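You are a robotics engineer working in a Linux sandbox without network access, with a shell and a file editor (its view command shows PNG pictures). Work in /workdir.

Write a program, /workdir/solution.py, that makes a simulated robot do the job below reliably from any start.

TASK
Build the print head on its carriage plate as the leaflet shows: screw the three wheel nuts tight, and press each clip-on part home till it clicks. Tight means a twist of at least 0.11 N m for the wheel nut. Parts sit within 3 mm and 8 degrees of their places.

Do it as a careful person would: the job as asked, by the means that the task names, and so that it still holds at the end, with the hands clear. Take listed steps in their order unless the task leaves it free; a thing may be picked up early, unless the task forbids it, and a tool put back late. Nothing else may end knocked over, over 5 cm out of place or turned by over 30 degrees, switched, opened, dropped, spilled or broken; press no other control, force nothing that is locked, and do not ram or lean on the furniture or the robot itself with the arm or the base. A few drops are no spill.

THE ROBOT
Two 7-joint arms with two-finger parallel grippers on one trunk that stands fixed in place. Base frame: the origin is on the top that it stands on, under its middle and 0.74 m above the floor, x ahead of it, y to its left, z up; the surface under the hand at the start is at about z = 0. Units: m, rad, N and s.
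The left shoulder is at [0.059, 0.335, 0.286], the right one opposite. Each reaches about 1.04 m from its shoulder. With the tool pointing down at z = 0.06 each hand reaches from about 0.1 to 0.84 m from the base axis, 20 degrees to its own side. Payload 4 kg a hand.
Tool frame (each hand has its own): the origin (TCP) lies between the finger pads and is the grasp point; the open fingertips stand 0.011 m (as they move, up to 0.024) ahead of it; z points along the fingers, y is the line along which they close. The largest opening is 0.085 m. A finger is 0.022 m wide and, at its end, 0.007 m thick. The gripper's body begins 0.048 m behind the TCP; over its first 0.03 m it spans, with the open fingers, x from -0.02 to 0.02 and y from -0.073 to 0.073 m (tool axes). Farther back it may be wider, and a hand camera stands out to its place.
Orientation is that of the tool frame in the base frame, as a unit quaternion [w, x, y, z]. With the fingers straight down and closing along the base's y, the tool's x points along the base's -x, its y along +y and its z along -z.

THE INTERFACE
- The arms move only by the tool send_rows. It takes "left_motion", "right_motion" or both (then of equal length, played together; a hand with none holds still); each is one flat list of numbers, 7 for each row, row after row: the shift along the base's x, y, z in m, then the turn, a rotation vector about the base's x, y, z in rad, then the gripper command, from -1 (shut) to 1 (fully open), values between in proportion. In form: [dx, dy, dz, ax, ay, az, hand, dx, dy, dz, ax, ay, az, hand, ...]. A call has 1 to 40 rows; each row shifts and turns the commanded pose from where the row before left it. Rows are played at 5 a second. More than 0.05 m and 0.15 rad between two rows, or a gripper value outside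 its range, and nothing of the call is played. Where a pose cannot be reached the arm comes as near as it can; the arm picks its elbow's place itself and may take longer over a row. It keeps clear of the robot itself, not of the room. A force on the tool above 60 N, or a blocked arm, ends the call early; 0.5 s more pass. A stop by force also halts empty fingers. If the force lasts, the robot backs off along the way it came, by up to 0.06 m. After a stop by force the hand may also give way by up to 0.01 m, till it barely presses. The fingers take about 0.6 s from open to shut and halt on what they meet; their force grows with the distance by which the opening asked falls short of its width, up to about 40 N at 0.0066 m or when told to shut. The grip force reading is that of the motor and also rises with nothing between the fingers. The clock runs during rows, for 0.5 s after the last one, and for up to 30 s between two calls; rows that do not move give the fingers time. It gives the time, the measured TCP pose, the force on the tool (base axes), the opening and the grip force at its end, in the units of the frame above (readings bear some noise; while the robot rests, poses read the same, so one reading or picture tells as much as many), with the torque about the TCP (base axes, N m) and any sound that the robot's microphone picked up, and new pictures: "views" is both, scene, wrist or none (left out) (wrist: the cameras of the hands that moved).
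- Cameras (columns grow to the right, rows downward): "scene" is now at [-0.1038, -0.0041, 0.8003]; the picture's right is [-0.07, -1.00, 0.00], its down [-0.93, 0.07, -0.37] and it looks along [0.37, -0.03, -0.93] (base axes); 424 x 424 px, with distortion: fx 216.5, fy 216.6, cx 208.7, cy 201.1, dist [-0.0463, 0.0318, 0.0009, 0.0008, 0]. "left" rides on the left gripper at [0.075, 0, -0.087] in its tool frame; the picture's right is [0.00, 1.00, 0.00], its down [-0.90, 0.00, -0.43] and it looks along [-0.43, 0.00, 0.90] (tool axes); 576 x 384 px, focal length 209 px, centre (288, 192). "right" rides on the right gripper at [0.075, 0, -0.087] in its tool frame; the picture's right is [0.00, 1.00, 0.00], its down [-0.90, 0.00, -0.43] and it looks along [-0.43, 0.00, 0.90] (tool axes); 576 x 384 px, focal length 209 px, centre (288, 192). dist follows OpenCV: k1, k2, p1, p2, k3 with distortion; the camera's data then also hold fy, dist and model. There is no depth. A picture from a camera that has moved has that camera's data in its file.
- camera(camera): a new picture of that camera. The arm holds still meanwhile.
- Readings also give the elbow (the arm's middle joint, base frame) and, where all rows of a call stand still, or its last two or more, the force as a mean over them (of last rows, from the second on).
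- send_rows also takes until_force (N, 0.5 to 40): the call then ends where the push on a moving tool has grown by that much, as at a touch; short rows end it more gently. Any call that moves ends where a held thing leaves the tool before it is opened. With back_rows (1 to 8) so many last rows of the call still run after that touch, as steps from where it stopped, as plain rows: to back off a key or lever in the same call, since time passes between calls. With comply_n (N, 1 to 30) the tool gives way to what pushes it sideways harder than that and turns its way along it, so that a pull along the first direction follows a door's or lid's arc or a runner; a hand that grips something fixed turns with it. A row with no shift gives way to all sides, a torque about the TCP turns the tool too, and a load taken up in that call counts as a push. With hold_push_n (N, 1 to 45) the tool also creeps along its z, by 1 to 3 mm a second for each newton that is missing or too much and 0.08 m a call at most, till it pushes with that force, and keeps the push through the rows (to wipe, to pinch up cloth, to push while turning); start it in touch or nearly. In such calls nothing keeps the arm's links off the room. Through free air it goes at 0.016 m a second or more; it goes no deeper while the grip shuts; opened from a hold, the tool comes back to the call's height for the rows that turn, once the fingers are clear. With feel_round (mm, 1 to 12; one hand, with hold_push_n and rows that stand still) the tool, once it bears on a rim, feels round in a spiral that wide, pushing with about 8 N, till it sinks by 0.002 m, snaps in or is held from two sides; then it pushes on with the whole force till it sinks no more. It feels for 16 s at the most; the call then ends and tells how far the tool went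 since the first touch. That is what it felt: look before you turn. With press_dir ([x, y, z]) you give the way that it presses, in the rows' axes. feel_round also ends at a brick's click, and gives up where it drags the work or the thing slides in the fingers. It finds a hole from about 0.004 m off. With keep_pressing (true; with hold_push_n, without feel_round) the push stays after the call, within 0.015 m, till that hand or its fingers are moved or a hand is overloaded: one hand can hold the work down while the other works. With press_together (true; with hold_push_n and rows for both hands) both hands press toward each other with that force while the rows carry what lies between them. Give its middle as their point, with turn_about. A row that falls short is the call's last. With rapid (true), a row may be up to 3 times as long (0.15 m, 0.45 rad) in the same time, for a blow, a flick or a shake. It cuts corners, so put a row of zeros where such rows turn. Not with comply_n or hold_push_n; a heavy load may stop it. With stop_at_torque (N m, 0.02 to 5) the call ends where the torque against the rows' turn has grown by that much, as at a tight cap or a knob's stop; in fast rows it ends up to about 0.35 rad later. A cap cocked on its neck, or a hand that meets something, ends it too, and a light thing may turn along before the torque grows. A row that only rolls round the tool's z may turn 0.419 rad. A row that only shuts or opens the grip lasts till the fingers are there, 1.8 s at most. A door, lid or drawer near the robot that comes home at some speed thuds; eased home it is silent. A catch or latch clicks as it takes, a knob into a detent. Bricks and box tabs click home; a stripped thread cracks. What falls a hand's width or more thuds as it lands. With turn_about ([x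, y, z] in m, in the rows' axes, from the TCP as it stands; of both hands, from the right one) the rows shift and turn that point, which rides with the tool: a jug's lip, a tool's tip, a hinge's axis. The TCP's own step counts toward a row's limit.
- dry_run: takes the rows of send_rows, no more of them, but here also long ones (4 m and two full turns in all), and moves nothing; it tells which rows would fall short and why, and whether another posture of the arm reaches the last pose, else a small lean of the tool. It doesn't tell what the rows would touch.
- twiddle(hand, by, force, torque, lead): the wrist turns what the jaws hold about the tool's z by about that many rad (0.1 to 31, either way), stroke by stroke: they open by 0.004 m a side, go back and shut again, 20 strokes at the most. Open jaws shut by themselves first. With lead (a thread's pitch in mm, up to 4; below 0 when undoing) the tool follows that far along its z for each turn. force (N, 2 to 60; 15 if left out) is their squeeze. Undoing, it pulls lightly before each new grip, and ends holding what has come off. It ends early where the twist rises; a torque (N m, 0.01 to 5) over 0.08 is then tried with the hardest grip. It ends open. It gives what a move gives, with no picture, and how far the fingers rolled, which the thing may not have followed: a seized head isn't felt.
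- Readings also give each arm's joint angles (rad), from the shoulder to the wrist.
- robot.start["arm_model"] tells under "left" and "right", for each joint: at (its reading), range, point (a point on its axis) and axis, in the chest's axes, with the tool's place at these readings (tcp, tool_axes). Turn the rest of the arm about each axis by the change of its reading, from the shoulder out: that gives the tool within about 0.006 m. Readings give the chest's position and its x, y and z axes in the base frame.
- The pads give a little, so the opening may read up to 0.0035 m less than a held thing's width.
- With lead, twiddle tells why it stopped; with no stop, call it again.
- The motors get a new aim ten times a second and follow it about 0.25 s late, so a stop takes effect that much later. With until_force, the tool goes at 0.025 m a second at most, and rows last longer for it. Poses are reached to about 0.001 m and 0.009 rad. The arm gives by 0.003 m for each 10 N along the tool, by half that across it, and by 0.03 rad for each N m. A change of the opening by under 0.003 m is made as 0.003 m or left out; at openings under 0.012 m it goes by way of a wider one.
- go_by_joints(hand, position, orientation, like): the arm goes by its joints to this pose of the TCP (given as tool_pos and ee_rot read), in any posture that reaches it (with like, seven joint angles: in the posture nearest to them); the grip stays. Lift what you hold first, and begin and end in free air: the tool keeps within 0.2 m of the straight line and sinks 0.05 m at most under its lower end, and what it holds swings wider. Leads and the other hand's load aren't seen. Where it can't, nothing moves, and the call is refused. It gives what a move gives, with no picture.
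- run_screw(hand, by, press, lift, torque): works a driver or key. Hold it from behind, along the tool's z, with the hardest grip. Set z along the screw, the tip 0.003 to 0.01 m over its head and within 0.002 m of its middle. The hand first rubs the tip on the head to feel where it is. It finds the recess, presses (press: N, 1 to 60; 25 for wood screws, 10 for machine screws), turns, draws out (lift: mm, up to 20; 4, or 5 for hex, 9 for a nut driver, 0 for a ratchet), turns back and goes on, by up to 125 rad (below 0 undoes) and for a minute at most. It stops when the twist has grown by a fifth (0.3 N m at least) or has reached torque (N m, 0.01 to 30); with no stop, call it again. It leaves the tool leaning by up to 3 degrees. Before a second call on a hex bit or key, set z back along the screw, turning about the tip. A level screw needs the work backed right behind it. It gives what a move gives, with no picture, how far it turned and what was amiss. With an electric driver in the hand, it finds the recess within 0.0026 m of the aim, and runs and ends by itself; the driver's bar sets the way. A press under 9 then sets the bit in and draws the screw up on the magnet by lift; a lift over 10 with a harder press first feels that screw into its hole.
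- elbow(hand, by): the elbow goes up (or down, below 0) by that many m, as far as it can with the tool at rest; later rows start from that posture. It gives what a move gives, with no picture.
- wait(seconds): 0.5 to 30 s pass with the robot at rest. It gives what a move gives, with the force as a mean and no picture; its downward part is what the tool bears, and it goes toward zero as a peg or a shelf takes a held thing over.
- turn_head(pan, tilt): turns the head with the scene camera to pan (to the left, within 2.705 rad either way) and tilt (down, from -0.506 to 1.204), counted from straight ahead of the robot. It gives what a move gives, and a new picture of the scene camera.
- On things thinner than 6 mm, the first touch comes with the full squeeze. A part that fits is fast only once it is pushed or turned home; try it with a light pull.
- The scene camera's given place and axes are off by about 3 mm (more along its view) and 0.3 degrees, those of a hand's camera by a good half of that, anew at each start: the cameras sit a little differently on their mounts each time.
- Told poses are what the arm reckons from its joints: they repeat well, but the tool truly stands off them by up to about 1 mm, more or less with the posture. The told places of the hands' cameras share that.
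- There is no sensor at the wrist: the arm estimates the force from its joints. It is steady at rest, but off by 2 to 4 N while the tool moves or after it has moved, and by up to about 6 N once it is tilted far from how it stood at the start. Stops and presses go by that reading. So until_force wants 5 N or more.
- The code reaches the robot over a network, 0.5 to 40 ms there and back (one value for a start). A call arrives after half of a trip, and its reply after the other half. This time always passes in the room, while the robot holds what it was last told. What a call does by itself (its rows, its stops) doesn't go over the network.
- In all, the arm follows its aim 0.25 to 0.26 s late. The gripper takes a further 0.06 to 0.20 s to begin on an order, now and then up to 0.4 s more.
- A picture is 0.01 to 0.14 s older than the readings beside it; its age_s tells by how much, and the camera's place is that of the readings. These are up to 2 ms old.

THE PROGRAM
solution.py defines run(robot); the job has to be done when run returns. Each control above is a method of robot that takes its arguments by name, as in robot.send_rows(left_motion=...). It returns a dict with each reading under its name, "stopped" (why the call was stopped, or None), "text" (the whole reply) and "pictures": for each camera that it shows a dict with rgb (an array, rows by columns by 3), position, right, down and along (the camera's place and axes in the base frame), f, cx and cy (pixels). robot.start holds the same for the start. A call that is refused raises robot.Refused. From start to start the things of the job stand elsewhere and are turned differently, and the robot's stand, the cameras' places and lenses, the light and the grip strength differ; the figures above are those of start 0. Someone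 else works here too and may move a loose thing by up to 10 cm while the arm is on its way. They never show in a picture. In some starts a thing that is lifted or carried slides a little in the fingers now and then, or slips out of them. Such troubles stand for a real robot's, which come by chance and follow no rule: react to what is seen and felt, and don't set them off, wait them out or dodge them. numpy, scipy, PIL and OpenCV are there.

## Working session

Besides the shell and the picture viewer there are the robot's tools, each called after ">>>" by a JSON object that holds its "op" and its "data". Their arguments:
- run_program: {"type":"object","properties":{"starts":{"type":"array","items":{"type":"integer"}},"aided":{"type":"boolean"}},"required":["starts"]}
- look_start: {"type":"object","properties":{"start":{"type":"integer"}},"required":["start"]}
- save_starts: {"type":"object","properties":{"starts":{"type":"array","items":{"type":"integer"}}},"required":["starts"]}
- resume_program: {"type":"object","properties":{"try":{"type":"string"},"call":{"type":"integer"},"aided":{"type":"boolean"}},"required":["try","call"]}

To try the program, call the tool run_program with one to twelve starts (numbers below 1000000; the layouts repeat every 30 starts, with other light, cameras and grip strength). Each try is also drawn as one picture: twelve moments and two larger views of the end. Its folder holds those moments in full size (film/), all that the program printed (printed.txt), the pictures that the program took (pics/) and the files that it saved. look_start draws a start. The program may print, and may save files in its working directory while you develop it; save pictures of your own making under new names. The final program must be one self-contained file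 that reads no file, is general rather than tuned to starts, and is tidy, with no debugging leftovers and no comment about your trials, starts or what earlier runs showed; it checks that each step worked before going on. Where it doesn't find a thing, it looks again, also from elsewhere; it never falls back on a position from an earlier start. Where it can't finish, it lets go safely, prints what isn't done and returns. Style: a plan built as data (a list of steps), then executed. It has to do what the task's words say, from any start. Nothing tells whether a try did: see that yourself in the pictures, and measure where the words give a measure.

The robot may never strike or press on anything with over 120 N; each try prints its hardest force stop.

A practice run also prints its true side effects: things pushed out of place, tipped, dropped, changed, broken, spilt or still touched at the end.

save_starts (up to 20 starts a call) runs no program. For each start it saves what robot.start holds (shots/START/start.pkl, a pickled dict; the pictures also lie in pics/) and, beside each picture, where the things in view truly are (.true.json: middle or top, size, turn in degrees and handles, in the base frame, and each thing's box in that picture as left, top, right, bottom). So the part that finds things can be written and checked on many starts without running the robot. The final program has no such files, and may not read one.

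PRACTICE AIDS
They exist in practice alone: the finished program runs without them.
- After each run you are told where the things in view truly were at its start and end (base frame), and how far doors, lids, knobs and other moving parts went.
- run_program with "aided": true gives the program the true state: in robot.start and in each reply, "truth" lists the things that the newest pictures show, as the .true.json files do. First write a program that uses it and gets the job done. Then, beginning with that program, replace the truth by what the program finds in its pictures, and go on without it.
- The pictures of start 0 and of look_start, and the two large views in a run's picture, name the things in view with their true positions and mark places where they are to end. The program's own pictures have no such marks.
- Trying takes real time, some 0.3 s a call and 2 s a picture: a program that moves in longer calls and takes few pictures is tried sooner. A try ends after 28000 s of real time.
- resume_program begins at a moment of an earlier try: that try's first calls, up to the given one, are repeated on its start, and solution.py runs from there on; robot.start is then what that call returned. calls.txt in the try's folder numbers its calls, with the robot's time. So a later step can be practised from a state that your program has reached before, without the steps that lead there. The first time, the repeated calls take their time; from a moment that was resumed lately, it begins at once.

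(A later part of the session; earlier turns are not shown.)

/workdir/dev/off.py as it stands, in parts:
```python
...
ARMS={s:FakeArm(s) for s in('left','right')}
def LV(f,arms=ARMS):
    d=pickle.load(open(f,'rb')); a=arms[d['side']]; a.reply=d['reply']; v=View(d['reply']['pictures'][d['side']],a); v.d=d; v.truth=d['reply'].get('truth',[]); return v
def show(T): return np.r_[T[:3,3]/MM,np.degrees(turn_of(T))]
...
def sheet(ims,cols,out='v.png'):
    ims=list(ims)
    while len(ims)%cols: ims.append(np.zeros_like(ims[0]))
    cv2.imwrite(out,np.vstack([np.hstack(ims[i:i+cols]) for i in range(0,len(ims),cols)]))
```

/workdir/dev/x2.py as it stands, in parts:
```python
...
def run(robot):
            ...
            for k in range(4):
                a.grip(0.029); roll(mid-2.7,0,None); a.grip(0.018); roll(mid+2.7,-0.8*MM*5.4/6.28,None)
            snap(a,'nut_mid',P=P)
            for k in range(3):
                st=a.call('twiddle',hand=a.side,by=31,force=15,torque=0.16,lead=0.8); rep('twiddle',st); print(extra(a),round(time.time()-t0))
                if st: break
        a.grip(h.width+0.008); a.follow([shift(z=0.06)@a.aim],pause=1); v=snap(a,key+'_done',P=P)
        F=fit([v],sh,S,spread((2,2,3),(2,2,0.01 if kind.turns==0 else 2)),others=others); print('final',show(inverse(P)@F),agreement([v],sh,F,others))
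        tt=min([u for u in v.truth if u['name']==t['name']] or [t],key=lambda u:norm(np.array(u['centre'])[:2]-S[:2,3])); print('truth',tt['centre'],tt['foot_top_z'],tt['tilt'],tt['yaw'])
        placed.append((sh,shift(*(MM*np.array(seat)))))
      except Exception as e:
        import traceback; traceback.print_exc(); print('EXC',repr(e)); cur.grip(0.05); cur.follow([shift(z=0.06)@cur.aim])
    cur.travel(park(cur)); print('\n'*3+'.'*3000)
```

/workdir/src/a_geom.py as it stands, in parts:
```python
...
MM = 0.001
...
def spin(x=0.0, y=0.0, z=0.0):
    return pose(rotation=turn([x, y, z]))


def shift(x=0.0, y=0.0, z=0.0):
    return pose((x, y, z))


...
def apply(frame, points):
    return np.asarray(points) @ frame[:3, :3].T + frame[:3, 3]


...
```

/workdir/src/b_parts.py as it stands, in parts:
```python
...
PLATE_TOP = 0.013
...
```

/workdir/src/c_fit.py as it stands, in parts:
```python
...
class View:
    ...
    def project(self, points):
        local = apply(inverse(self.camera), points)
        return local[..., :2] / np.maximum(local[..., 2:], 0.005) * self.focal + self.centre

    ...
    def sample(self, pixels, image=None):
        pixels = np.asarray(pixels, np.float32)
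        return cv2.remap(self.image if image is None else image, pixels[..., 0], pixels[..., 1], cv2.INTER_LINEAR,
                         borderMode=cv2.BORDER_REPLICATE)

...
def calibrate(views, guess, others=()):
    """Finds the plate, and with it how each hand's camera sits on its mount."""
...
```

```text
truly, at the start (base frame, m): wheel spacer middle [0.177, 0.227, 0.014], turned 100.0 degrees; carriage wheel middle [0.268, 0.135, 0.014], turned -90.0 degrees; carriage wheel middle [0.24, 0.196, 0.014], turned -27.0 degrees; wheel spacer middle [0.218, 0.314, 0.014], turned 68.0 degrees; carriage wheel middle [0.4, 0.255, 0.014], turned -99.0 degrees; hot end middle [0.056, -0.108, 0.011], turned -172.0 degrees; wheel nut middle [0.337, 0.195, 0.016], turned 147.0 degrees; wheel nut middle [0.373, 0.301, 0.016], turned -13.0 degrees; wheel nut middle [0.322, 0.102, 0.016], turned -95.0 degrees; hot end saddle middle [0.197, -0.13, 0.025], turned -74.0 degrees; hot end clamp middle [0.087, -0.255, 0.006], turned -94.0 degrees; fan shroud middle [0.307, -0.114, 0.028], turned -23.0 degrees; hot end fan middle [0.281, -0.182, 0.014], turned 153.0 degrees; fan guard middle [0.23, -0.206, 0.014], turned -1.0 degrees; bed probe middle [0.331, 0.346, 0.017], turned -98.0 degrees; part blower middle [0.344, -0.297, 0.016], turned 35.0 degrees
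truly, at the end (base frame, m): wheel spacer middle [0.177, 0.227, 0.014], turned 100.0 degrees; carriage wheel middle [0.268, 0.135, 0.014], turned -90.0 degrees; wheel spacer middle [0.072, 0.131, 0.005], turned 34.0 degrees; carriage wheel middle [0.24, 0.196, 0.014], turned -27.0 degrees; hot end middle [0.056, -0.108, 0.011], turned -172.0 degrees; wheel nut middle [0.337, 0.195, 0.016], turned 147.0 degrees; hot end saddle middle [0.197, -0.13, 0.025], turned -74.0 degrees; hot end clamp middle [0.087, -0.255, 0.006], turned -94.0 degrees; fan shroud middle [0.307, -0.114, 0.028], turned -23.0 degrees; hot end fan middle [0.281, -0.182, 0.014], turned 153.0 degrees; fan guard middle [0.23, -0.206, 0.014], turned -1.0 degrees; bed probe middle [0.331, 0.346, 0.017], turned -98.0 degrees; part blower middle [0.344, -0.297, 0.016], turned 35.0 degrees; belt grip middle [0.422, -0.046, 0.017], turned 3.0 degrees; belt grip middle [0.389, 0.029, 0.017], turned 151.0 degrees; yellow filament refill middle [0.603, -0.525, 0.075], turned -95.0 degrees
left park None 6.2 [-0.39  0.2  -0.17  2.14  0.05  0.8   0.18] [0.14 0.37 0.7 ] 1.8
left elbow left hand out of reach, approached as far as the arm can: row 1 7.0 [-0.39  0.2  -0.17  2.14  0.05  0.8   0.18] [0.14 0.37 0.7 ] 1.7
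right park None 14.3 [ 0.19  0.21  0.5   2.15 -0.13  0.81  0.4 ] [ 0.15 -0.32  0.7 ] 1.1
right elbow right hand out of reach, approached as far as the arm can: row 1 15.1 [ 0.19  0.2   0.5   2.15 -0.13  0.81  0.4 ] [ 0.15 -0.32  0.7 ] 1.0
left v0 None 16.6 [-0.22  0.39 -0.18  1.93  0.09  1.17 -0.02] [0.22 0.37 0.68] 0.7
left v1 None 18.2 [-0.24  0.31 -0.19  1.98  0.08  0.85 -0.  ] [0.18 0.37 0.69] 1.5
left v2 None 20.5 [ 0.34  0.44 -0.29  1.79  0.15  0.93 -0.69] [0.23 0.28 0.67] 0.5
left v3 None 22.7 [ 0.63  0.22 -0.37  2.13  0.12  0.8  -1.07] [0.14 0.28 0.7 ] 0.3
left v4 None 26.2 [ 0.81  0.54 -0.75  1.78  0.43  0.99 -0.17] [0.21 0.18 0.65] 1.2
left park 30.1 [-0.38  0.21 -0.17  2.14  0.05  0.8   0.19] [0.14 0.37 0.7 ] 0.9
right v0 None 31.9 [ 0.26  0.4   0.46  1.95 -0.12  1.17  0.26] [ 0.22 -0.29  0.67] 0.9
right v1 None 33.6 [ 0.26  0.31  0.43  2.   -0.17  0.86  0.27] [ 0.19 -0.3   0.68] 1.0
right v2 None 36.1 [ 0.8   0.43  0.34  1.81 -0.17  0.93 -0.38] [ 0.19 -0.21  0.67] 1.0
right v3 None 38.1 [ 1.17  0.2   0.26  2.15 -0.07  0.8  -0.87] [ 0.1  -0.25  0.7 ] 0.5
right v4 None 41.2 [ 1.23  0.43 -0.14  1.79  0.07  0.92  0.17] [ 0.12 -0.17  0.67] 1.3
right park 45.4 [ 0.23  0.21  0.55  2.16 -0.15  0.81  0.41] [ 0.15 -0.32  0.7 ] 0.5
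done

start 19: the program ran to its end; ended at 71 s after 32 calls; force stops 0; side effects: none; picture: runs/012_start19/film.png
truly, at the start (base frame, m): wheel spacer middle [0.258, 0.185, 0.014], turned -90.0 degrees; carriage wheel middle [0.299, 0.243, 0.014], turned 44.0 degrees; wheel spacer middle [0.321, -0.038, 0.014], turned 116.0 degrees; carriage wheel middle [0.144, 0.301, 0.005], turned -88.0 degrees; wheel spacer middle [0.258, 0.295, 0.014], turned -90.0 degrees; carriage wheel middle [0.356, 0.336, 0.014], turned 38.0 degrees; hot end middle [0.139, -0.152, 0.011], turned 49.0 degrees; wheel nut middle [0.435, 0.341, 0.016], turned 50.0 degrees; wheel nut middle [0.365, 0.381, 0.016], turned 42.0 degrees; wheel nut middle [0.413, 0.384, 0.016], turned -170.0 degrees; hot end saddle middle [0.246, -0.124, 0.025], turned 170.0 degrees; hot end clamp middle [0.182, -0.311, 0.006], turned -89.0 degrees; fan shroud middle [0.403, -0.274, 0.028], turned -156.0 degrees; hot end fan middle [0.331, -0.123, 0.014], turned 93.0 degrees; fan guard middle [0.321, -0.277, 0.014], turned 15.0 degrees; bed probe middle [0.299, 0.445, 0.007], turned 110.0 degrees
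truly, at the end (base frame, m): wheel spacer middle [0.258, 0.185, 0.014], turned -90.0 degrees; carriage wheel middle [0.299, 0.243, 0.014], turned 44.0 degrees; wheel spacer middle [0.321, -0.038, 0.014], turned 116.0 degrees; carriage wheel middle [0.144, 0.301, 0.005], turned -88.0 degrees; wheel spacer middle [0.258, 0.295, 0.014], turned -90.0 degrees; carriage wheel middle [0.356, 0.336, 0.014], turned 38.0 degrees; hot end middle [0.139, -0.152, 0.011], turned 49.0 degrees; hot end saddle middle [0.246, -0.124, 0.025], turned 170.0 degrees; hot end clamp middle [0.182, -0.311, 0.006], turned -89.0 degrees; fan shroud middle [0.403, -0.274, 0.028], turned -156.0 degrees; hot end fan middle [0.331, -0.123, 0.014], turned 93.0 degrees; fan guard middle [0.321, -0.277, 0.014], turned 15.0 degrees; bed probe middle [0.299, 0.445, 0.007], turned 110.0 degrees; part blower middle [0.455, -0.178, 0.016], turned -116.0 degrees; yellow filament refill middle [0.653, -0.475, 0.075], turned -95.0 degrees; purple filament refill middle [0.653, -0.475, 0.025], turned -87.0 degrees
left park None 5.7 [ 2.09 -0.28  2.23  2.16  0.31  0.83 -0.06] [0.13 0.42 0.69] 0.4
left elbow left hand out of reach, approached as far as the arm can: row 1 7.1 [ 2.33 -0.22  2.54  2.16  0.18  0.81  0.1 ] [0.13 0.38 0.7 ] 0.6
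right park None 13.4 [-0.14  0.2   0.11  2.15 -0.03  0.8   0.27] [ 0.14 -0.35  0.7 ] 0.7
right elbow right hand out of reach, approached as far as the arm can: row 1 14.3 [-0.14  0.2   0.11  2.15 -0.03  0.8   0.27] [ 0.14 -0.35  0.7 ] 0.5
left v0 None 20.2 [ 2.46 -0.47  2.4   1.96  0.3   1.2  -0.23] [0.21 0.43 0.66] 1.2
left v1 None 26.1 [ 2.42 -0.37  2.4   2.01  0.32  0.87 -0.2 ] [0.18 0.41 0.68] 0.8
left v2 None 31.9 [ 2.94 -0.64  2.06  1.83  0.64  1.07 -1.13] [0.3  0.36 0.63] 1.1
left v3 None 36.8 [ 3.04 -0.46  1.81  2.18  0.57  0.93 -1.57] [0.24 0.34 0.67] 0.9
left v4 None 38.1 [ 3.06 -0.62  1.6   2.22  0.9   0.95 -1.73] [0.3  0.34 0.63] 141.5
left park 45.4 [ 1.86 -0.86  1.43  2.17  0.9   1.28 -0.83] [0.16 0.63 0.56] 1.6
right v0 None 46.9 [-0.01  0.38  0.09  1.94  0.01  1.16  0.09] [ 0.22 -0.34  0.68] 0.5
right v1 None 48.5 [-0.03  0.3   0.07  1.99 -0.02  0.85  0.11] [ 0.19 -0.34  0.69] 0.7
right v2 None 50.8 [ 0.53  0.42 -0.03  1.8   0.02  0.92 -0.57] [ 0.21 -0.25  0.67] 0.4
right v3 None 52.8 [ 0.84  0.2  -0.12  2.14  0.04  0.8  -0.99] [ 0.12 -0.27  0.7 ] 0.8
right v4 None 56.1 [ 0.97  0.48 -0.51  1.79  0.28  0.95 -0.03] [ 0.17 -0.18  0.66] 1.4
right p1 None 59.2 [ 0.61  0.65 -0.57  1.71  0.42  0.9   0.75] [ 0.27 -0.19  0.62] 0.8
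right p0 None 62.4 [ 0.88  0.63 -0.14  1.75  0.12  0.76 -0.48] [ 0.22 -0.14  0.63] 0.9
right p-1 None 65.9 [ 1.16  0.58  0.28  1.73 -0.2   0.86 -1.7 ] [ 0.16 -0.12  0.64] 0.5
right park 70.7 [ 0.01  0.2   0.29  2.15 -0.08  0.81  0.33] [ 0.14 -0.33  0.7 ] 0.7
done

start 23: the program ran to its end; ended at 58 s after 32 calls; force stops 0; side effects: none; picture: runs/012_start23/film.png
truly, at the start (base frame, m): wheel spacer middle [0.208, 0.235, 0.014], turned -90.0 degrees; carriage wheel middle [0.227, 0.301, 0.014], turned -136.0 degrees; carriage wheel middle [0.268, 0.29, 0.014], turned -90.0 degrees; wheel spacer middle [0.227, 0.367, 0.014], turned -10.0 degrees; carriage wheel middle [0.258, 0.429, 0.014], turned -145.0 degrees; hot end middle [0.216, -0.095, 0.02], turned -90.0 degrees; wheel nut middle [0.342, 0.441, 0.016], turned 38.0 degrees; wheel nut middle [0.308, 0.387, 0.016], turned -7.0 degrees; wheel nut middle [0.396, 0.335, 0.016], turned -123.0 degrees; hot end saddle middle [0.219, -0.03, 0.025], turned -90.0 degrees; hot end clamp middle [0.208, -0.165, 0.015], turned -80.0 degrees; fan shroud middle [0.314, -0.257, 0.023], turned 106.0 degrees; hot end fan middle [0.33, -0.197, 0.014], turned 159.0 degrees; fan guard middle [0.257, -0.162, 0.014], turned 8.0 degrees; bed probe middle [0.307, 0.222, 0.017], turned -19.0 degrees; part blower middle [0.403, -0.129, 0.016], turned 16.0 degrees
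truly, at the end (base frame, m): wheel spacer middle [0.208, 0.235, 0.014], turned -90.0 degrees; carriage wheel middle [0.268, 0.29, 0.014], turned -90.0 degrees; hot end middle [0.216, -0.095, 0.02], turned -90.0 degrees; hot end saddle middle [0.219, -0.03, 0.025], turned -90.0 degrees; hot end clamp middle [0.208, -0.165, 0.015], turned -80.0 degrees; fan shroud middle [0.314, -0.257, 0.023], turned 106.0 degrees; hot end fan middle [0.33, -0.197, 0.014], turned 159.0 degrees; fan guard middle [0.257, -0.162, 0.014], turned 8.0 degrees; bed probe middle [0.307, 0.222, 0.017], turned -19.0 degrees; part blower middle [0.403, -0.129, 0.016], turned 16.0 degrees; belt grip middle [0.377, 0.027, 0.017], turned -1.0 degrees; yellow filament refill middle [0.603, -0.425, 0.075], turned -95.0 degrees; purple filament refill middle [0.603, -0.425, 0.025], turned -87.0 degrees; print head project board middle [0.298, 0.105, 0.017], turned -90.0 degrees; carriage plate middle [0.268, 0.105, 0.028], turned -90.0 degrees; spiral vase middle [0.633, 0.57, 0.035], turned 90.0 degrees
left park None 6.5 [-0.08  0.19  0.19  2.15 -0.05  0.8   0.3 ] [0.14 0.34 0.7 ] 1.5
left elbow left hand out of reach, approached as far as the arm can: row 1 7.3 [-0.08  0.19  0.19  2.15 -0.05  0.8   0.3 ] [0.14 0.34 0.7 ] 1.6
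right park None 14.7 [ 0.35  0.22  0.69  2.16 -0.2   0.83  0.47] [ 0.15 -0.3   0.69] 1.1
right elbow right hand out of reach, approached as far as the arm can: row 1 15.4 [ 0.35  0.22  0.69  2.16 -0.2   0.83  0.47] [ 0.15 -0.3   0.69] 1.1
left v0 None 17.0 [ 0.04  0.38  0.16  1.94 -0.02  1.17  0.13] [0.22 0.33 0.68] 0.9
left v1 None 18.5 [ 0.03  0.3   0.14  2.   -0.05  0.85  0.14] [0.18 0.33 0.69] 1.2
left v2 None 20.8 [ 0.57  0.42  0.03  1.8  -0.01  0.92 -0.54] [0.21 0.24 0.67] 1.0
left v3 None 22.7 [ 0.89  0.2  -0.07  2.14  0.02  0.8  -0.97] [0.12 0.27 0.7 ] 0.9
left v4 None 26.0 [ 1.04  0.46 -0.41  1.78  0.22  0.95  0.03] [0.16 0.17 0.66] 0.7
left park 29.9 [-0.04  0.19  0.22  2.15 -0.06  0.81  0.3 ] [0.14 0.34 0.7 ] 0.6
right v0 None 32.0 [ 0.42  0.43  0.68  1.96 -0.19  1.19  0.35] [ 0.23 -0.26  0.67] 0.1
right v1 None 34.1 [ 0.42  0.34  0.65  2.01 -0.26  0.87  0.37] [ 0.19 -0.28  0.68] 0.6
right v2 None 36.8 [ 0.94  0.45  0.55  1.82 -0.28  0.95 -0.27] [ 0.18 -0.18  0.66] 1.3
right v3 None 38.9 [ 1.4   0.21  0.54  2.16 -0.14  0.81 -0.78] [ 0.08 -0.24  0.7 ] 1.0
right v4 None 42.9 [ 1.4   0.42  0.1   1.8  -0.05  0.92  0.29] [ 0.09 -0.16  0.67] 0.5
right p1 None 45.0 [ 1.11  0.61 -0.01  1.66  0.01  0.87  0.97] [ 0.17 -0.12  0.63] 0.9
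right p0 None 48.7 [ 1.36  0.67  0.38  1.7  -0.32  0.83 -0.25] [ 0.12 -0.07  0.61] 0.5
right p-1 None 53.0 [ 1.62  0.72  0.81  1.67 -0.59  1.02 -1.51] [ 0.05 -0.05  0.6 ] 1.0
right park 57.5 [ 0.48  0.24  0.86  2.17 -0.24  0.83  0.52] [ 0.16 -0.29  0.69] 1.4
done

start 27: the program ran to its end; ended at 55 s after 32 calls; force stops 0; side effects: none; picture: runs/012_start27/film.png
truly, at the start (base frame, m): wheel spacer middle [0.322, 0.149, 0.014], turned -54.0 degrees; wheel spacer middle [0.187, 0.274, 0.006], turned 91.0 degrees; carriage wheel middle [0.271, 0.255, 0.014], turned 59.0 degrees; wheel spacer middle [0.222, 0.305, 0.014], turned 86.0 degrees; carriage wheel middle [0.34, 0.363, 0.014], turned 121.0 degrees; hot end middle [0.257, -0.096, 0.02], turned -120.0 degrees; wheel nut middle [0.287, 0.401, 0.016], turned -56.0 degrees; wheel nut middle [0.399, 0.331, 0.016], turned 111.0 degrees; wheel nut middle [0.451, 0.332, 0.016], turned 114.0 degrees; hot end saddle middle [0.132, -0.08, 0.016], turned 146.0 degrees; hot end clamp middle [0.247, -0.255, 0.015], turned 34.0 degrees; fan shroud middle [0.348, -0.119, 0.028], turned -40.0 degrees; hot end fan middle [0.318, -0.184, 0.014], turned 86.0 degrees; fan guard middle [0.318, -0.249, 0.014], turned -136.0 degrees; bed probe middle [0.317, 0.305, 0.017], turned -53.0 degrees; part blower middle [0.397, -0.199, 0.016], turned -61.0 degrees
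truly, at the end (base frame, m): carriage wheel middle [0.121, 0.237, 0.005], turned 173.0 degrees; carriage wheel middle [0.271, 0.255, 0.014], turned 59.0 degrees; hot end middle [0.257, -0.096, 0.02], turned -120.0 degrees; hot end saddle middle [0.132, -0.08, 0.016], turned 146.0 degrees; hot end clamp middle [0.247, -0.255, 0.015], turned 34.0 degrees; fan shroud middle [0.348, -0.119, 0.028], turned -40.0 degrees; hot end fan middle [0.318, -0.184, 0.014], turned 86.0 degrees; fan guard middle [0.318, -0.249, 0.014], turned -136.0 degrees; bed probe middle [0.317, 0.305, 0.017], turned -53.0 degrees; part blower middle [0.397, -0.199, 0.016], turned -61.0 degrees; belt grip middle [0.409, -0.128, 0.017], turned 84.0 degrees; belt grip middle [0.473, 0.027, 0.017], turned -95.0 degrees; yellow filament refill middle [0.653, -0.475, 0.075], turned -95.0 degrees; purple filament refill middle [0.653, -0.475, 0.025], turned -87.0 degrees; spiral vase middle [0.683, 0.52, 0.035], turned 90.0 degrees; print head project board middle [0.348, 0.055, 0.017], turned -90.0 degrees
left park None 6.1 [ 0.05  0.2   0.34  2.15 -0.09  0.81  0.35] [0.14 0.33 0.7 ] 1.7
left elbow left hand out of reach, approached as far as the arm can: row 1 7.0 [ 0.05  0.2   0.34  2.15 -0.09  0.81  0.35] [0.14 0.33 0.7 ] 1.8
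right park None 14.3 [-0.01  0.2   0.27  2.15 -0.07  0.81  0.32] [ 0.14 -0.34  0.7 ] 1.4
right elbow right hand out of reach, approached as far as the arm can: row 1 15.1 [-0.01  0.2   0.27  2.15 -0.07  0.81  0.32] [ 0.14 -0.34  0.7 ] 1.1
left v0 None 16.6 [ 0.18  0.39  0.34  1.95 -0.07  1.17  0.2 ] [0.22 0.31 0.67] 0.7
left v1 None 18.2 [ 0.17  0.31  0.32  2.   -0.12  0.86  0.22] [0.19 0.31 0.69] 0.4
left v2 None 20.6 [ 0.68  0.42  0.19  1.81 -0.09  0.92 -0.45] [0.2  0.22 0.67] 0.8
left v3 None 22.5 [ 1.03  0.19  0.1   2.15 -0.03  0.8  -0.91] [0.11 0.26 0.7 ] 0.6
left v4 None 25.7 [ 1.13  0.44 -0.27  1.8   0.14  0.93  0.11] [0.14 0.17 0.67] 1.7
left park 29.4 [ 0.13  0.2   0.43  2.16 -0.11  0.8   0.37] [0.14 0.33 0.7 ] 1.6
right v0 None 30.9 [ 0.1   0.38  0.24  1.95 -0.04  1.16  0.15] [ 0.22 -0.32  0.68] 0.7
right v1 None 32.5 [ 0.09  0.3   0.22  2.   -0.09  0.85  0.18] [ 0.19 -0.33  0.69] 0.7
right v2 None 34.8 [ 0.65  0.42  0.14  1.81 -0.07  0.92 -0.48] [ 0.2  -0.23  0.67] 0.4
right v3 None 36.8 [ 0.98  0.19  0.05  2.15 -0.01  0.79 -0.93] [ 0.11 -0.27  0.7 ] 0.7
right v4 None 39.9 [ 1.09  0.45 -0.33  1.79  0.17  0.93  0.07] [ 0.15 -0.17  0.67] 0.4
right p1 None 42.9 [ 0.7   0.62 -0.42  1.71  0.31  0.88  0.85] [ 0.25 -0.18  0.63] 1.2
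right p0 None 46.2 [ 0.97  0.62 -0.01  1.75  0.01  0.77 -0.38] [ 0.2  -0.13  0.63] 1.5
right p-1 None 50.0 [ 1.26  0.59  0.43  1.74 -0.31  0.88 -1.6 ] [ 0.14 -0.11  0.63] 1.4
right park 54.5 [ 0.13  0.2   0.44  2.16 -0.12  0.81  0.38] [ 0.15 -0.32  0.7 ] 0.6
done

start 28: the program ran to its end; ended at 51 s after 27 calls; force stops 0; side effects: none; picture: runs/012_start28/film.png
truly, at the start (base frame, m): wheel spacer middle [0.235, 0.162, 0.014], turned 2.0 degrees; carriage wheel middle [0.144, 0.147, 0.005], turned -64.0 degrees; wheel spacer middle [0.229, -0.147, 0.014], turned -79.0 degrees; carriage wheel middle [0.268, 0.14, 0.014], turned -90.0 degrees; wheel spacer middle [0.216, 0.3, 0.014], turned -173.0 degrees; carriage wheel middle [0.407, 0.181, 0.014], turned 115.0 degrees; hot end middle [0.147, -0.261, 0.011], turned -180.0 degrees; wheel nut middle [0.406, 0.257, 0.016], turned 33.0 degrees; wheel nut middle [0.319, 0.222, 0.016], turned -38.0 degrees; wheel nut middle [0.25, 0.205, 0.016], turned 110.0 degrees; hot end saddle middle [0.087, -0.187, 0.016], turned -153.0 degrees; hot end clamp middle [0.187, -0.379, 0.015], turned 41.0 degrees; fan shroud middle [0.318, -0.185, 0.028], turned -90.0 degrees; hot end fan middle [0.239, -0.377, 0.014], turned -7.0 degrees; fan guard middle [0.295, -0.336, 0.014], turned 91.0 degrees; bed probe middle [0.287, 0.278, 0.017], turned 128.0 degrees
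truly, at the end (base frame, m): wheel spacer middle [0.235, 0.162, 0.014], turned 2.0 degrees; carriage wheel middle [0.144, 0.147, 0.005], turned -64.0 degrees; wheel spacer middle [0.229, -0.147, 0.014], turned -79.0 degrees; carriage wheel middle [0.268, 0.14, 0.014], turned -90.0 degrees; hot end middle [0.147, -0.261, 0.011], turned -180.0 degrees; wheel nut middle [0.319, 0.222, 0.016], turned -38.0 degrees; wheel nut middle [0.25, 0.205, 0.016], turned 110.0 degrees; hot end saddle middle [0.087, -0.187, 0.016], turned -153.0 degrees; hot end clamp middle [0.187, -0.379, 0.015], turned 41.0 degrees; fan shroud middle [0.318, -0.185, 0.028], turned -90.0 degrees; hot end fan middle [0.239, -0.377, 0.014], turned -7.0 degrees; fan guard middle [0.295, -0.336, 0.014], turned 91.0 degrees; bed probe middle [0.287, 0.278, 0.017], turned 128.0 degrees; part blower middle [0.265, -0.267, 0.016], turned -133.0 degrees; belt grip middle [0.402, -0.037, 0.017], turned -38.0 degrees; belt grip middle [0.395, -0.167, 0.017], turned 27.0 degrees
left park None 9.7 [-0.72  0.25 -0.57  2.13  0.19  0.81  0.03] [0.13 0.4  0.69] 2.2
left elbow left hand out of reach, approached as far as the arm can: row 1 10.5 [-0.72  0.25 -0.57  2.13  0.19  0.81  0.03] [0.13 0.4  0.69] 1.9
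right park None 17.8 [-0.01  0.2   0.27  2.15 -0.08  0.81  0.33] [ 0.14 -0.34  0.7 ] 1.2
right elbow right hand out of reach, approached as far as the arm can: row 1 18.7 [-0.01  0.2   0.27  2.15 -0.08  0.81  0.33] [ 0.14 -0.34  0.7 ] 1.1
left v0 None 20.8 [-0.48  0.45 -0.55  1.92  0.22  1.19 -0.18] [0.21 0.42 0.67] 0.6
left v1 None 22.8 [-0.54  0.36 -0.58  1.98  0.25  0.87 -0.18] [0.18 0.41 0.68] 0.5
left v2 None 25.8 [ 0.14  0.5  -0.58  1.78  0.33  0.96 -0.85] [0.26 0.31 0.66] 0.6
left v3 None 28.3 [ 0.4   0.26 -0.65  2.13  0.23  0.82 -1.19] [0.16 0.3  0.69] 1.0
left v4 None 32.1 [ 0.68  0.64 -1.    1.78  0.6   1.07 -0.33] [0.26 0.18 0.63] 0.8
left park 35.9 [-0.78  0.26 -0.65  2.12  0.21  0.82 -0.01] [0.13 0.41 0.69] 1.1
right v0 None 37.4 [ 0.11  0.39  0.24  1.95 -0.04  1.16  0.15] [ 0.22 -0.32  0.68] 0.7
right v1 None 39.0 [ 0.1   0.3   0.23  2.   -0.08  0.85  0.17] [ 0.19 -0.32  0.69] 0.7
right v2 None 41.5 [ 0.65  0.42  0.14  1.8  -0.07  0.92 -0.48] [ 0.2  -0.23  0.67] 0.9
right v3 None 43.5 [ 0.98  0.2   0.05  2.15 -0.01  0.8  -0.93] [ 0.11 -0.26  0.7 ] 0.9
right v4 None 46.7 [ 1.1   0.45 -0.32  1.8   0.18  0.93  0.07] [ 0.15 -0.17  0.67] 1.2
right park 50.6 [ 0.03  0.19  0.31  2.16 -0.08  0.79  0.33] [ 0.14 -0.33  0.7 ] 1.4
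done

start 29: the program ran to its end; ended at 43 s after 26 calls; force stops 0; side effects: none; picture: runs/012_start29/film.png
truly, at the start (base frame, m): wheel spacer middle [0.271, -0.092, 0.014], turned 7.0 degrees; carriage wheel middle [0.318, 0.135, 0.014], turned -90.0 degrees; carriage wheel middle [0.076, 0.138, 0.005], turned -112.0 degrees; carriage wheel middle [0.378, 0.323, 0.014], turned 78.0 degrees; hot end middle [0.192, -0.204, 0.017], turned -147.0 degrees; wheel nut middle [0.29, 0.379, 0.007], turned 130.0 degrees; wheel nut middle [0.305, 0.299, 0.016], turned -88.0 degrees; wheel nut middle [0.297, 0.259, 0.016], turned -48.0 degrees; hot end saddle middle [0.269, -0.13, 0.025], turned -90.0 degrees; hot end clamp middle [0.133, -0.275, 0.006], turned 1.0 degrees; fan shroud middle [0.383, -0.116, 0.028], turned 139.0 degrees; hot end fan middle [0.326, -0.181, 0.014], turned 178.0 degrees; fan guard middle [0.31, -0.321, 0.014], turned 130.0 degrees; bed probe middle [0.438, 0.263, 0.017], turned 110.0 degrees; part blower middle [0.454, -0.303, 0.016], turned -158.0 degrees; belt grip middle [0.421, -0.008, 0.017], turned 120.0 degrees
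truly, at the end (base frame, m): wheel spacer middle [0.271, -0.092, 0.014], turned 7.0 degrees; carriage wheel middle [0.318, 0.135, 0.014], turned -90.0 degrees; wheel spacer middle [0.225, 0.191, 0.014], turned -59.0 degrees; carriage wheel middle [0.076, 0.138, 0.005], turned -112.0 degrees; wheel spacer middle [0.126, 0.263, 0.005], turned 154.0 degrees; carriage wheel middle [0.378, 0.323, 0.014], turned 78.0 degrees; hot end middle [0.192, -0.204, 0.017], turned -147.0 degrees; wheel nut middle [0.29, 0.379, 0.007], turned 130.0 degrees; wheel nut middle [0.305, 0.299, 0.016], turned -88.0 degrees; wheel nut middle [0.297, 0.259, 0.016], turned -48.0 degrees; hot end saddle middle [0.269, -0.13, 0.025], turned -90.0 degrees; hot end clamp middle [0.133, -0.275, 0.006], turned 1.0 degrees; fan shroud middle [0.383, -0.116, 0.028], turned 139.0 degrees; hot end fan middle [0.326, -0.181, 0.014], turned 178.0 degrees; fan guard middle [0.31, -0.321, 0.014], turned 130.0 degrees; bed probe middle [0.438, 0.263, 0.017], turned 110.0 degrees
left park None 5.3 [-0.25  0.2  -0.02  2.14  0.01  0.8   0.23] [0.14 0.36 0.7 ] 1.8
left elbow left hand out of reach, approached as far as the arm can: row 1 6.2 [-0.25  0.2  -0.02  2.14  0.01  0.8   0.23] [0.14 0.36 0.7 ] 1.7
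right park None 12.7 [-0.43  0.21 -0.23  2.14  0.07  0.8   0.15] [ 0.14 -0.37  0.7 ] 0.3
right elbow right hand out of reach, approached as far as the arm can: row 1 13.5 [-0.43  0.21 -0.23  2.14  0.07  0.81  0.15] [ 0.14 -0.37  0.7 ] 0.3
left v0 None 15.0 [-0.11  0.38 -0.04  1.94  0.04  1.17  0.04] [0.22 0.35 0.68] 0.5
left v1 None 16.6 [-0.13  0.3  -0.05  1.99  0.02  0.84  0.07] [0.18 0.35 0.69] 0.8
left v2 None 18.9 [ 0.45  0.43 -0.14  1.8   0.07  0.93 -0.62] [0.22 0.26 0.67] 0.6
left v3 None 20.9 [ 0.75  0.21 -0.23  2.14  0.07  0.81 -1.03] [0.13 0.28 0.7 ] 0.4
left v4 None 24.2 [ 0.91  0.5  -0.6   1.78  0.33  0.96 -0.07] [0.19 0.18 0.66] 1.0
left park 27.9 [-0.22  0.19  0.02  2.15 -0.01  0.8   0.25] [0.14 0.35 0.7 ] 1.2
right v0 None 29.5 [-0.29  0.4  -0.27  1.93  0.12  1.17 -0.06] [ 0.21 -0.38  0.67] 0.2
right v1 None 31.0 [-0.3   0.32 -0.28  1.98  0.12  0.85 -0.04] [ 0.18 -0.38  0.69] 0.7
right v2 None 33.5 [ 0.31  0.45 -0.33  1.79  0.17  0.93 -0.71] [ 0.23 -0.28  0.67] 1.1
right v3 None 35.7 [ 0.6   0.22 -0.41  2.13  0.12  0.8  -1.08] [ 0.14 -0.28  0.7 ] 0.5
right v4 None 39.2 [ 0.8   0.55 -0.78  1.78  0.45  1.   -0.19] [ 0.22 -0.18  0.65] 1.1
right park 43.1 [-0.45  0.21 -0.25  2.14  0.07  0.8   0.15] [ 0.14 -0.37  0.7 ] 1.3
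done
```

```bash
cd /workdir
ls -l --time-style=full-iso runs/012_start*/000_s0.pkl | awk '{print $7}' | tr '\n' ' '; cat > dev/a3.py <<'E'
exec(open('dev/off.py').read())
ims=[LV(f).rgb[:,:,::-1] for f in sorted(glob.glob(f'runs/012_start{sys.argv[1]}/*_s?.pkl'))]
sheet([ims[k] for k in (0,2,3,4,5,6,7,8,9)],3)
E
python3 dev/a3.py 15
```

```text
01:10:54.099729108 01:11:44.459590078 01:11:47.059935778 01:11:46.787069063 01:11:19.121218085 01:11:00.143555841 01:11:18.846136938 01:11:20.038782901 01:11:24.828998957 01:10:55.180934701 01:11:47.264387134 01:10:53.697387551 
```

View /workdir/v.png

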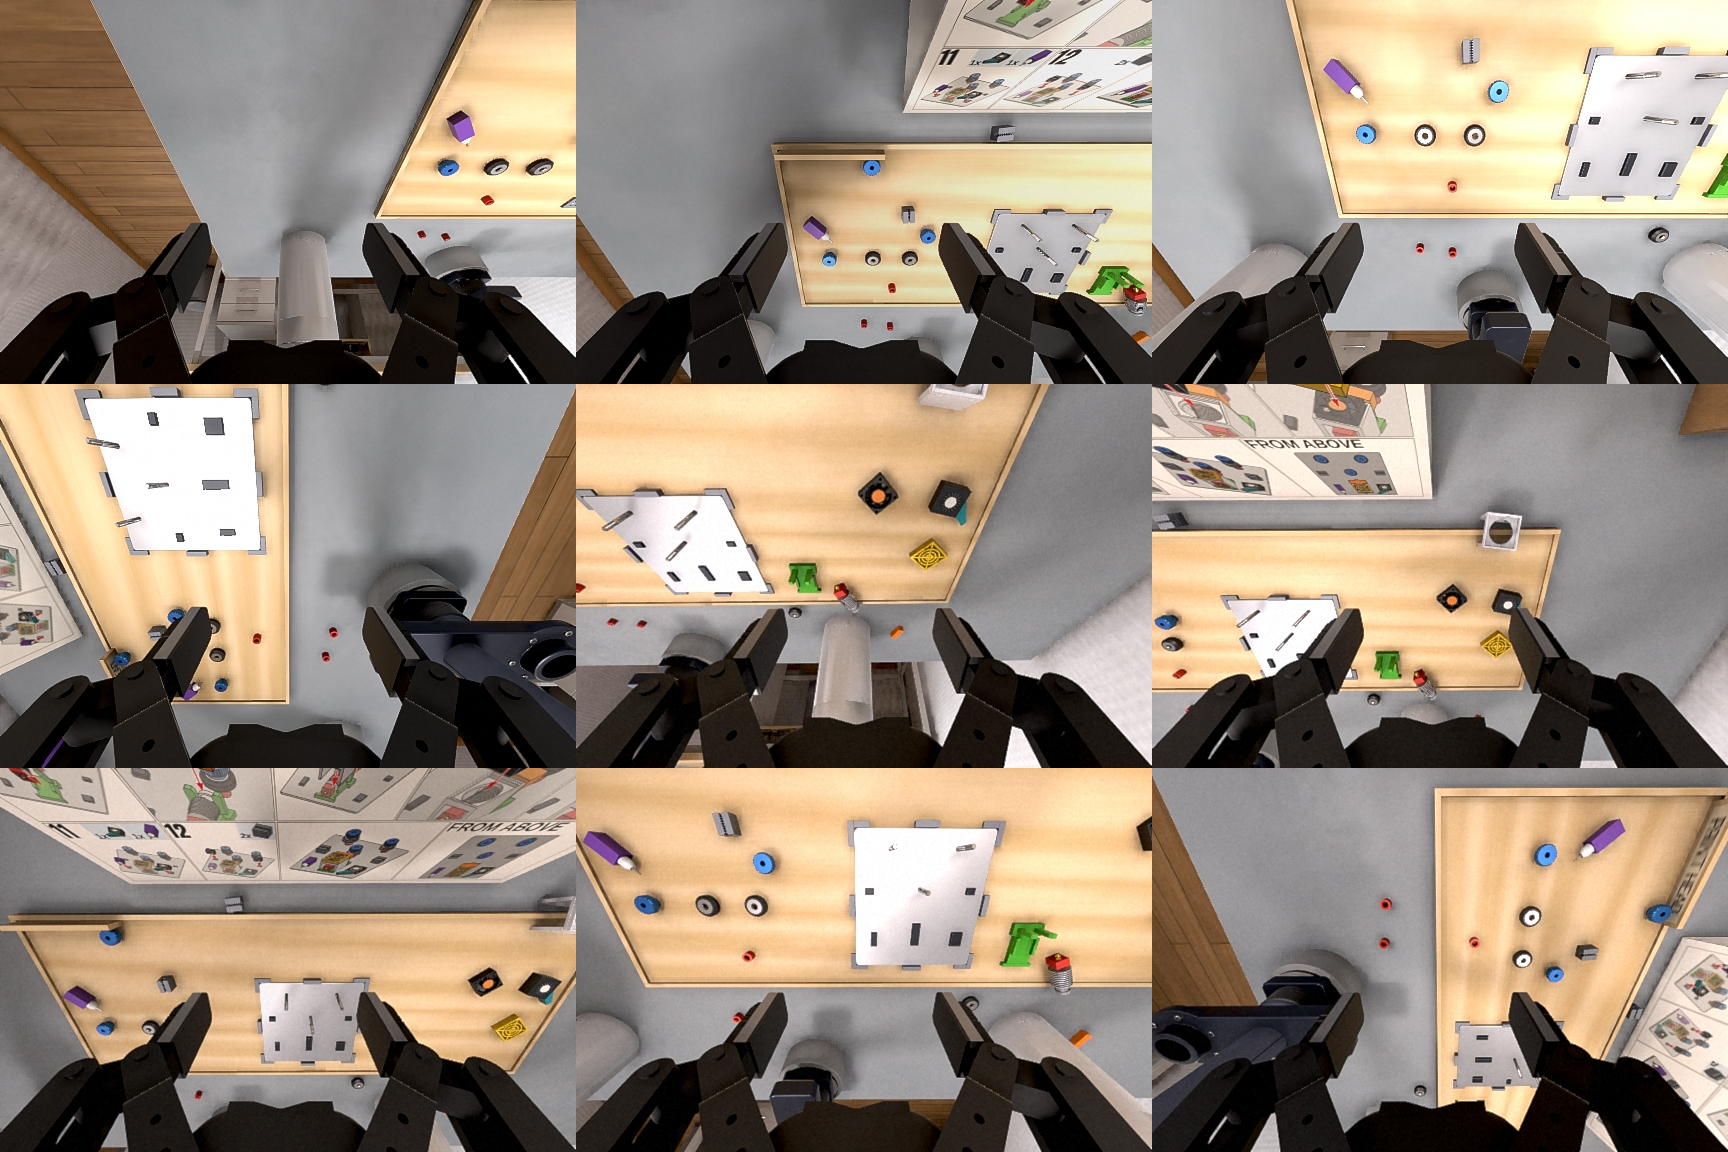

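```bash
cd /workdir
cat > dev/a4.py <<'E'
exec(open('dev/off.py').read())
seen={}
for f in sorted(glob.glob('runs/012_start*/*.pkl')):
    d=pickle.load(open(f,'rb')); s=f.split('/')[1]
    for t in d['reply']['truth']:
        if t['name'] in('print head project board','carriage plate') or 'lea' in t['name']: seen[(t['name'],s)]=t
for k in sorted(seen)[::3]: t=seen[k]; print(k,t['centre'],t['size'],t['yaw'],t['foot_top_z'])
print({t['name'] for f in glob.glob('runs/012_start7/*.pkl') for t in pickle.load(open(f,'rb'))['reply']['truth']})
V=[LV(f) for f in sorted(glob.glob('runs/012_start7/*.pkl'))]
P={}
for s in ARMS:
    W=[v for v in V if v.arm.side==s][5:]; P[s]=calibrate(W,shift(0.318,0.005,PLATE_TOP)@spin(z=-np.pi/2)); print(show(P[s]))
def ortho(v,X0,X1,Y0,Y1,z,st=0.25):
    X,Y=np.meshgrid(np.arange(X0,X1,st),np.arange(Y1,Y0,-st)); im=v.sample(v.project(apply(P[v.arm.side],np.stack([X,Y,0*X+z],-1)*MM)),v.rgb)[:,:,::-1].copy()
    for k in range(int(np.ceil(X0/10))*10,X1,10): c=int((k-X0)/st); cv2.line(im,(c,0),(c,8),(255,0,0)); k%20==0 and cv2.putText(im,str(k),(c-14,20),0,0.4,(255,0,0))
    for k in range(int(np.ceil(Y0/10))*10,Y1,10): r=int((Y1-k)/st); cv2.line(im,(0,r),(8,r),(255,0,0)); cv2.putText(im,str(k),(10,r+4),0,0.4,(255,0,0))
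    return im
sheet([ortho(V[1],-370,-230,120,220,0),ortho(V[2],-370,-230,120,220,0),ortho(V[9],230,370,120,220,0),ortho(V[6],-90,50,0,100,0),ortho(V[3],-70,70,-150,-50,0),ortho(V[0],-370,-230,-150,-50,0)],3)
E
python3 dev/a4.py
```

```text
('carriage plate', '012_start10') [0.318, 0.105, 0.028] [0.144, 0.152, 0.038] -90.0 [0.009, 0.047]
('carriage plate', '012_start27') [0.318, 0.055, 0.028] [0.144, 0.152, 0.038] -90.0 [0.009, 0.047]
('print head leaflet', '012_start10') [0.617, 0.184, 0.133] [0.42, 0.193, 0.265] -89.0 [0.0, 0.265]
('print head leaflet', '012_start3') [0.618, 0.005, 0.133] [0.42, 0.193, 0.265] -90.0 [0.0, 0.265]
('print head project board', '012_start19') [0.348, 0.055, 0.017] [0.72, 0.28, 0.033] -90.0 [0.0, 0.033]
('print head project board', '012_start3') [0.348, 0.005, 0.017] [0.72, 0.28, 0.033] -90.0 [0.0, 0.033]
{'carriage plate', 'print head project board', 'belt grip', 'print head leaflet', 'yellow filament refill', 'hot end', 'hot end fan', 'hot end saddle', 'carriage wheel', 'part blower', 'purple filament refill', 'wheel spacer', 'bed probe', 'fan guard', 'hot end clamp', 'wheel nut', 'fan shroud', 'spiral vase'}
[318.24   5.01  13.    -0.03  -0.04 -90.11]
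[318.49   4.65  13.    -0.     0.01 -89.81]
```

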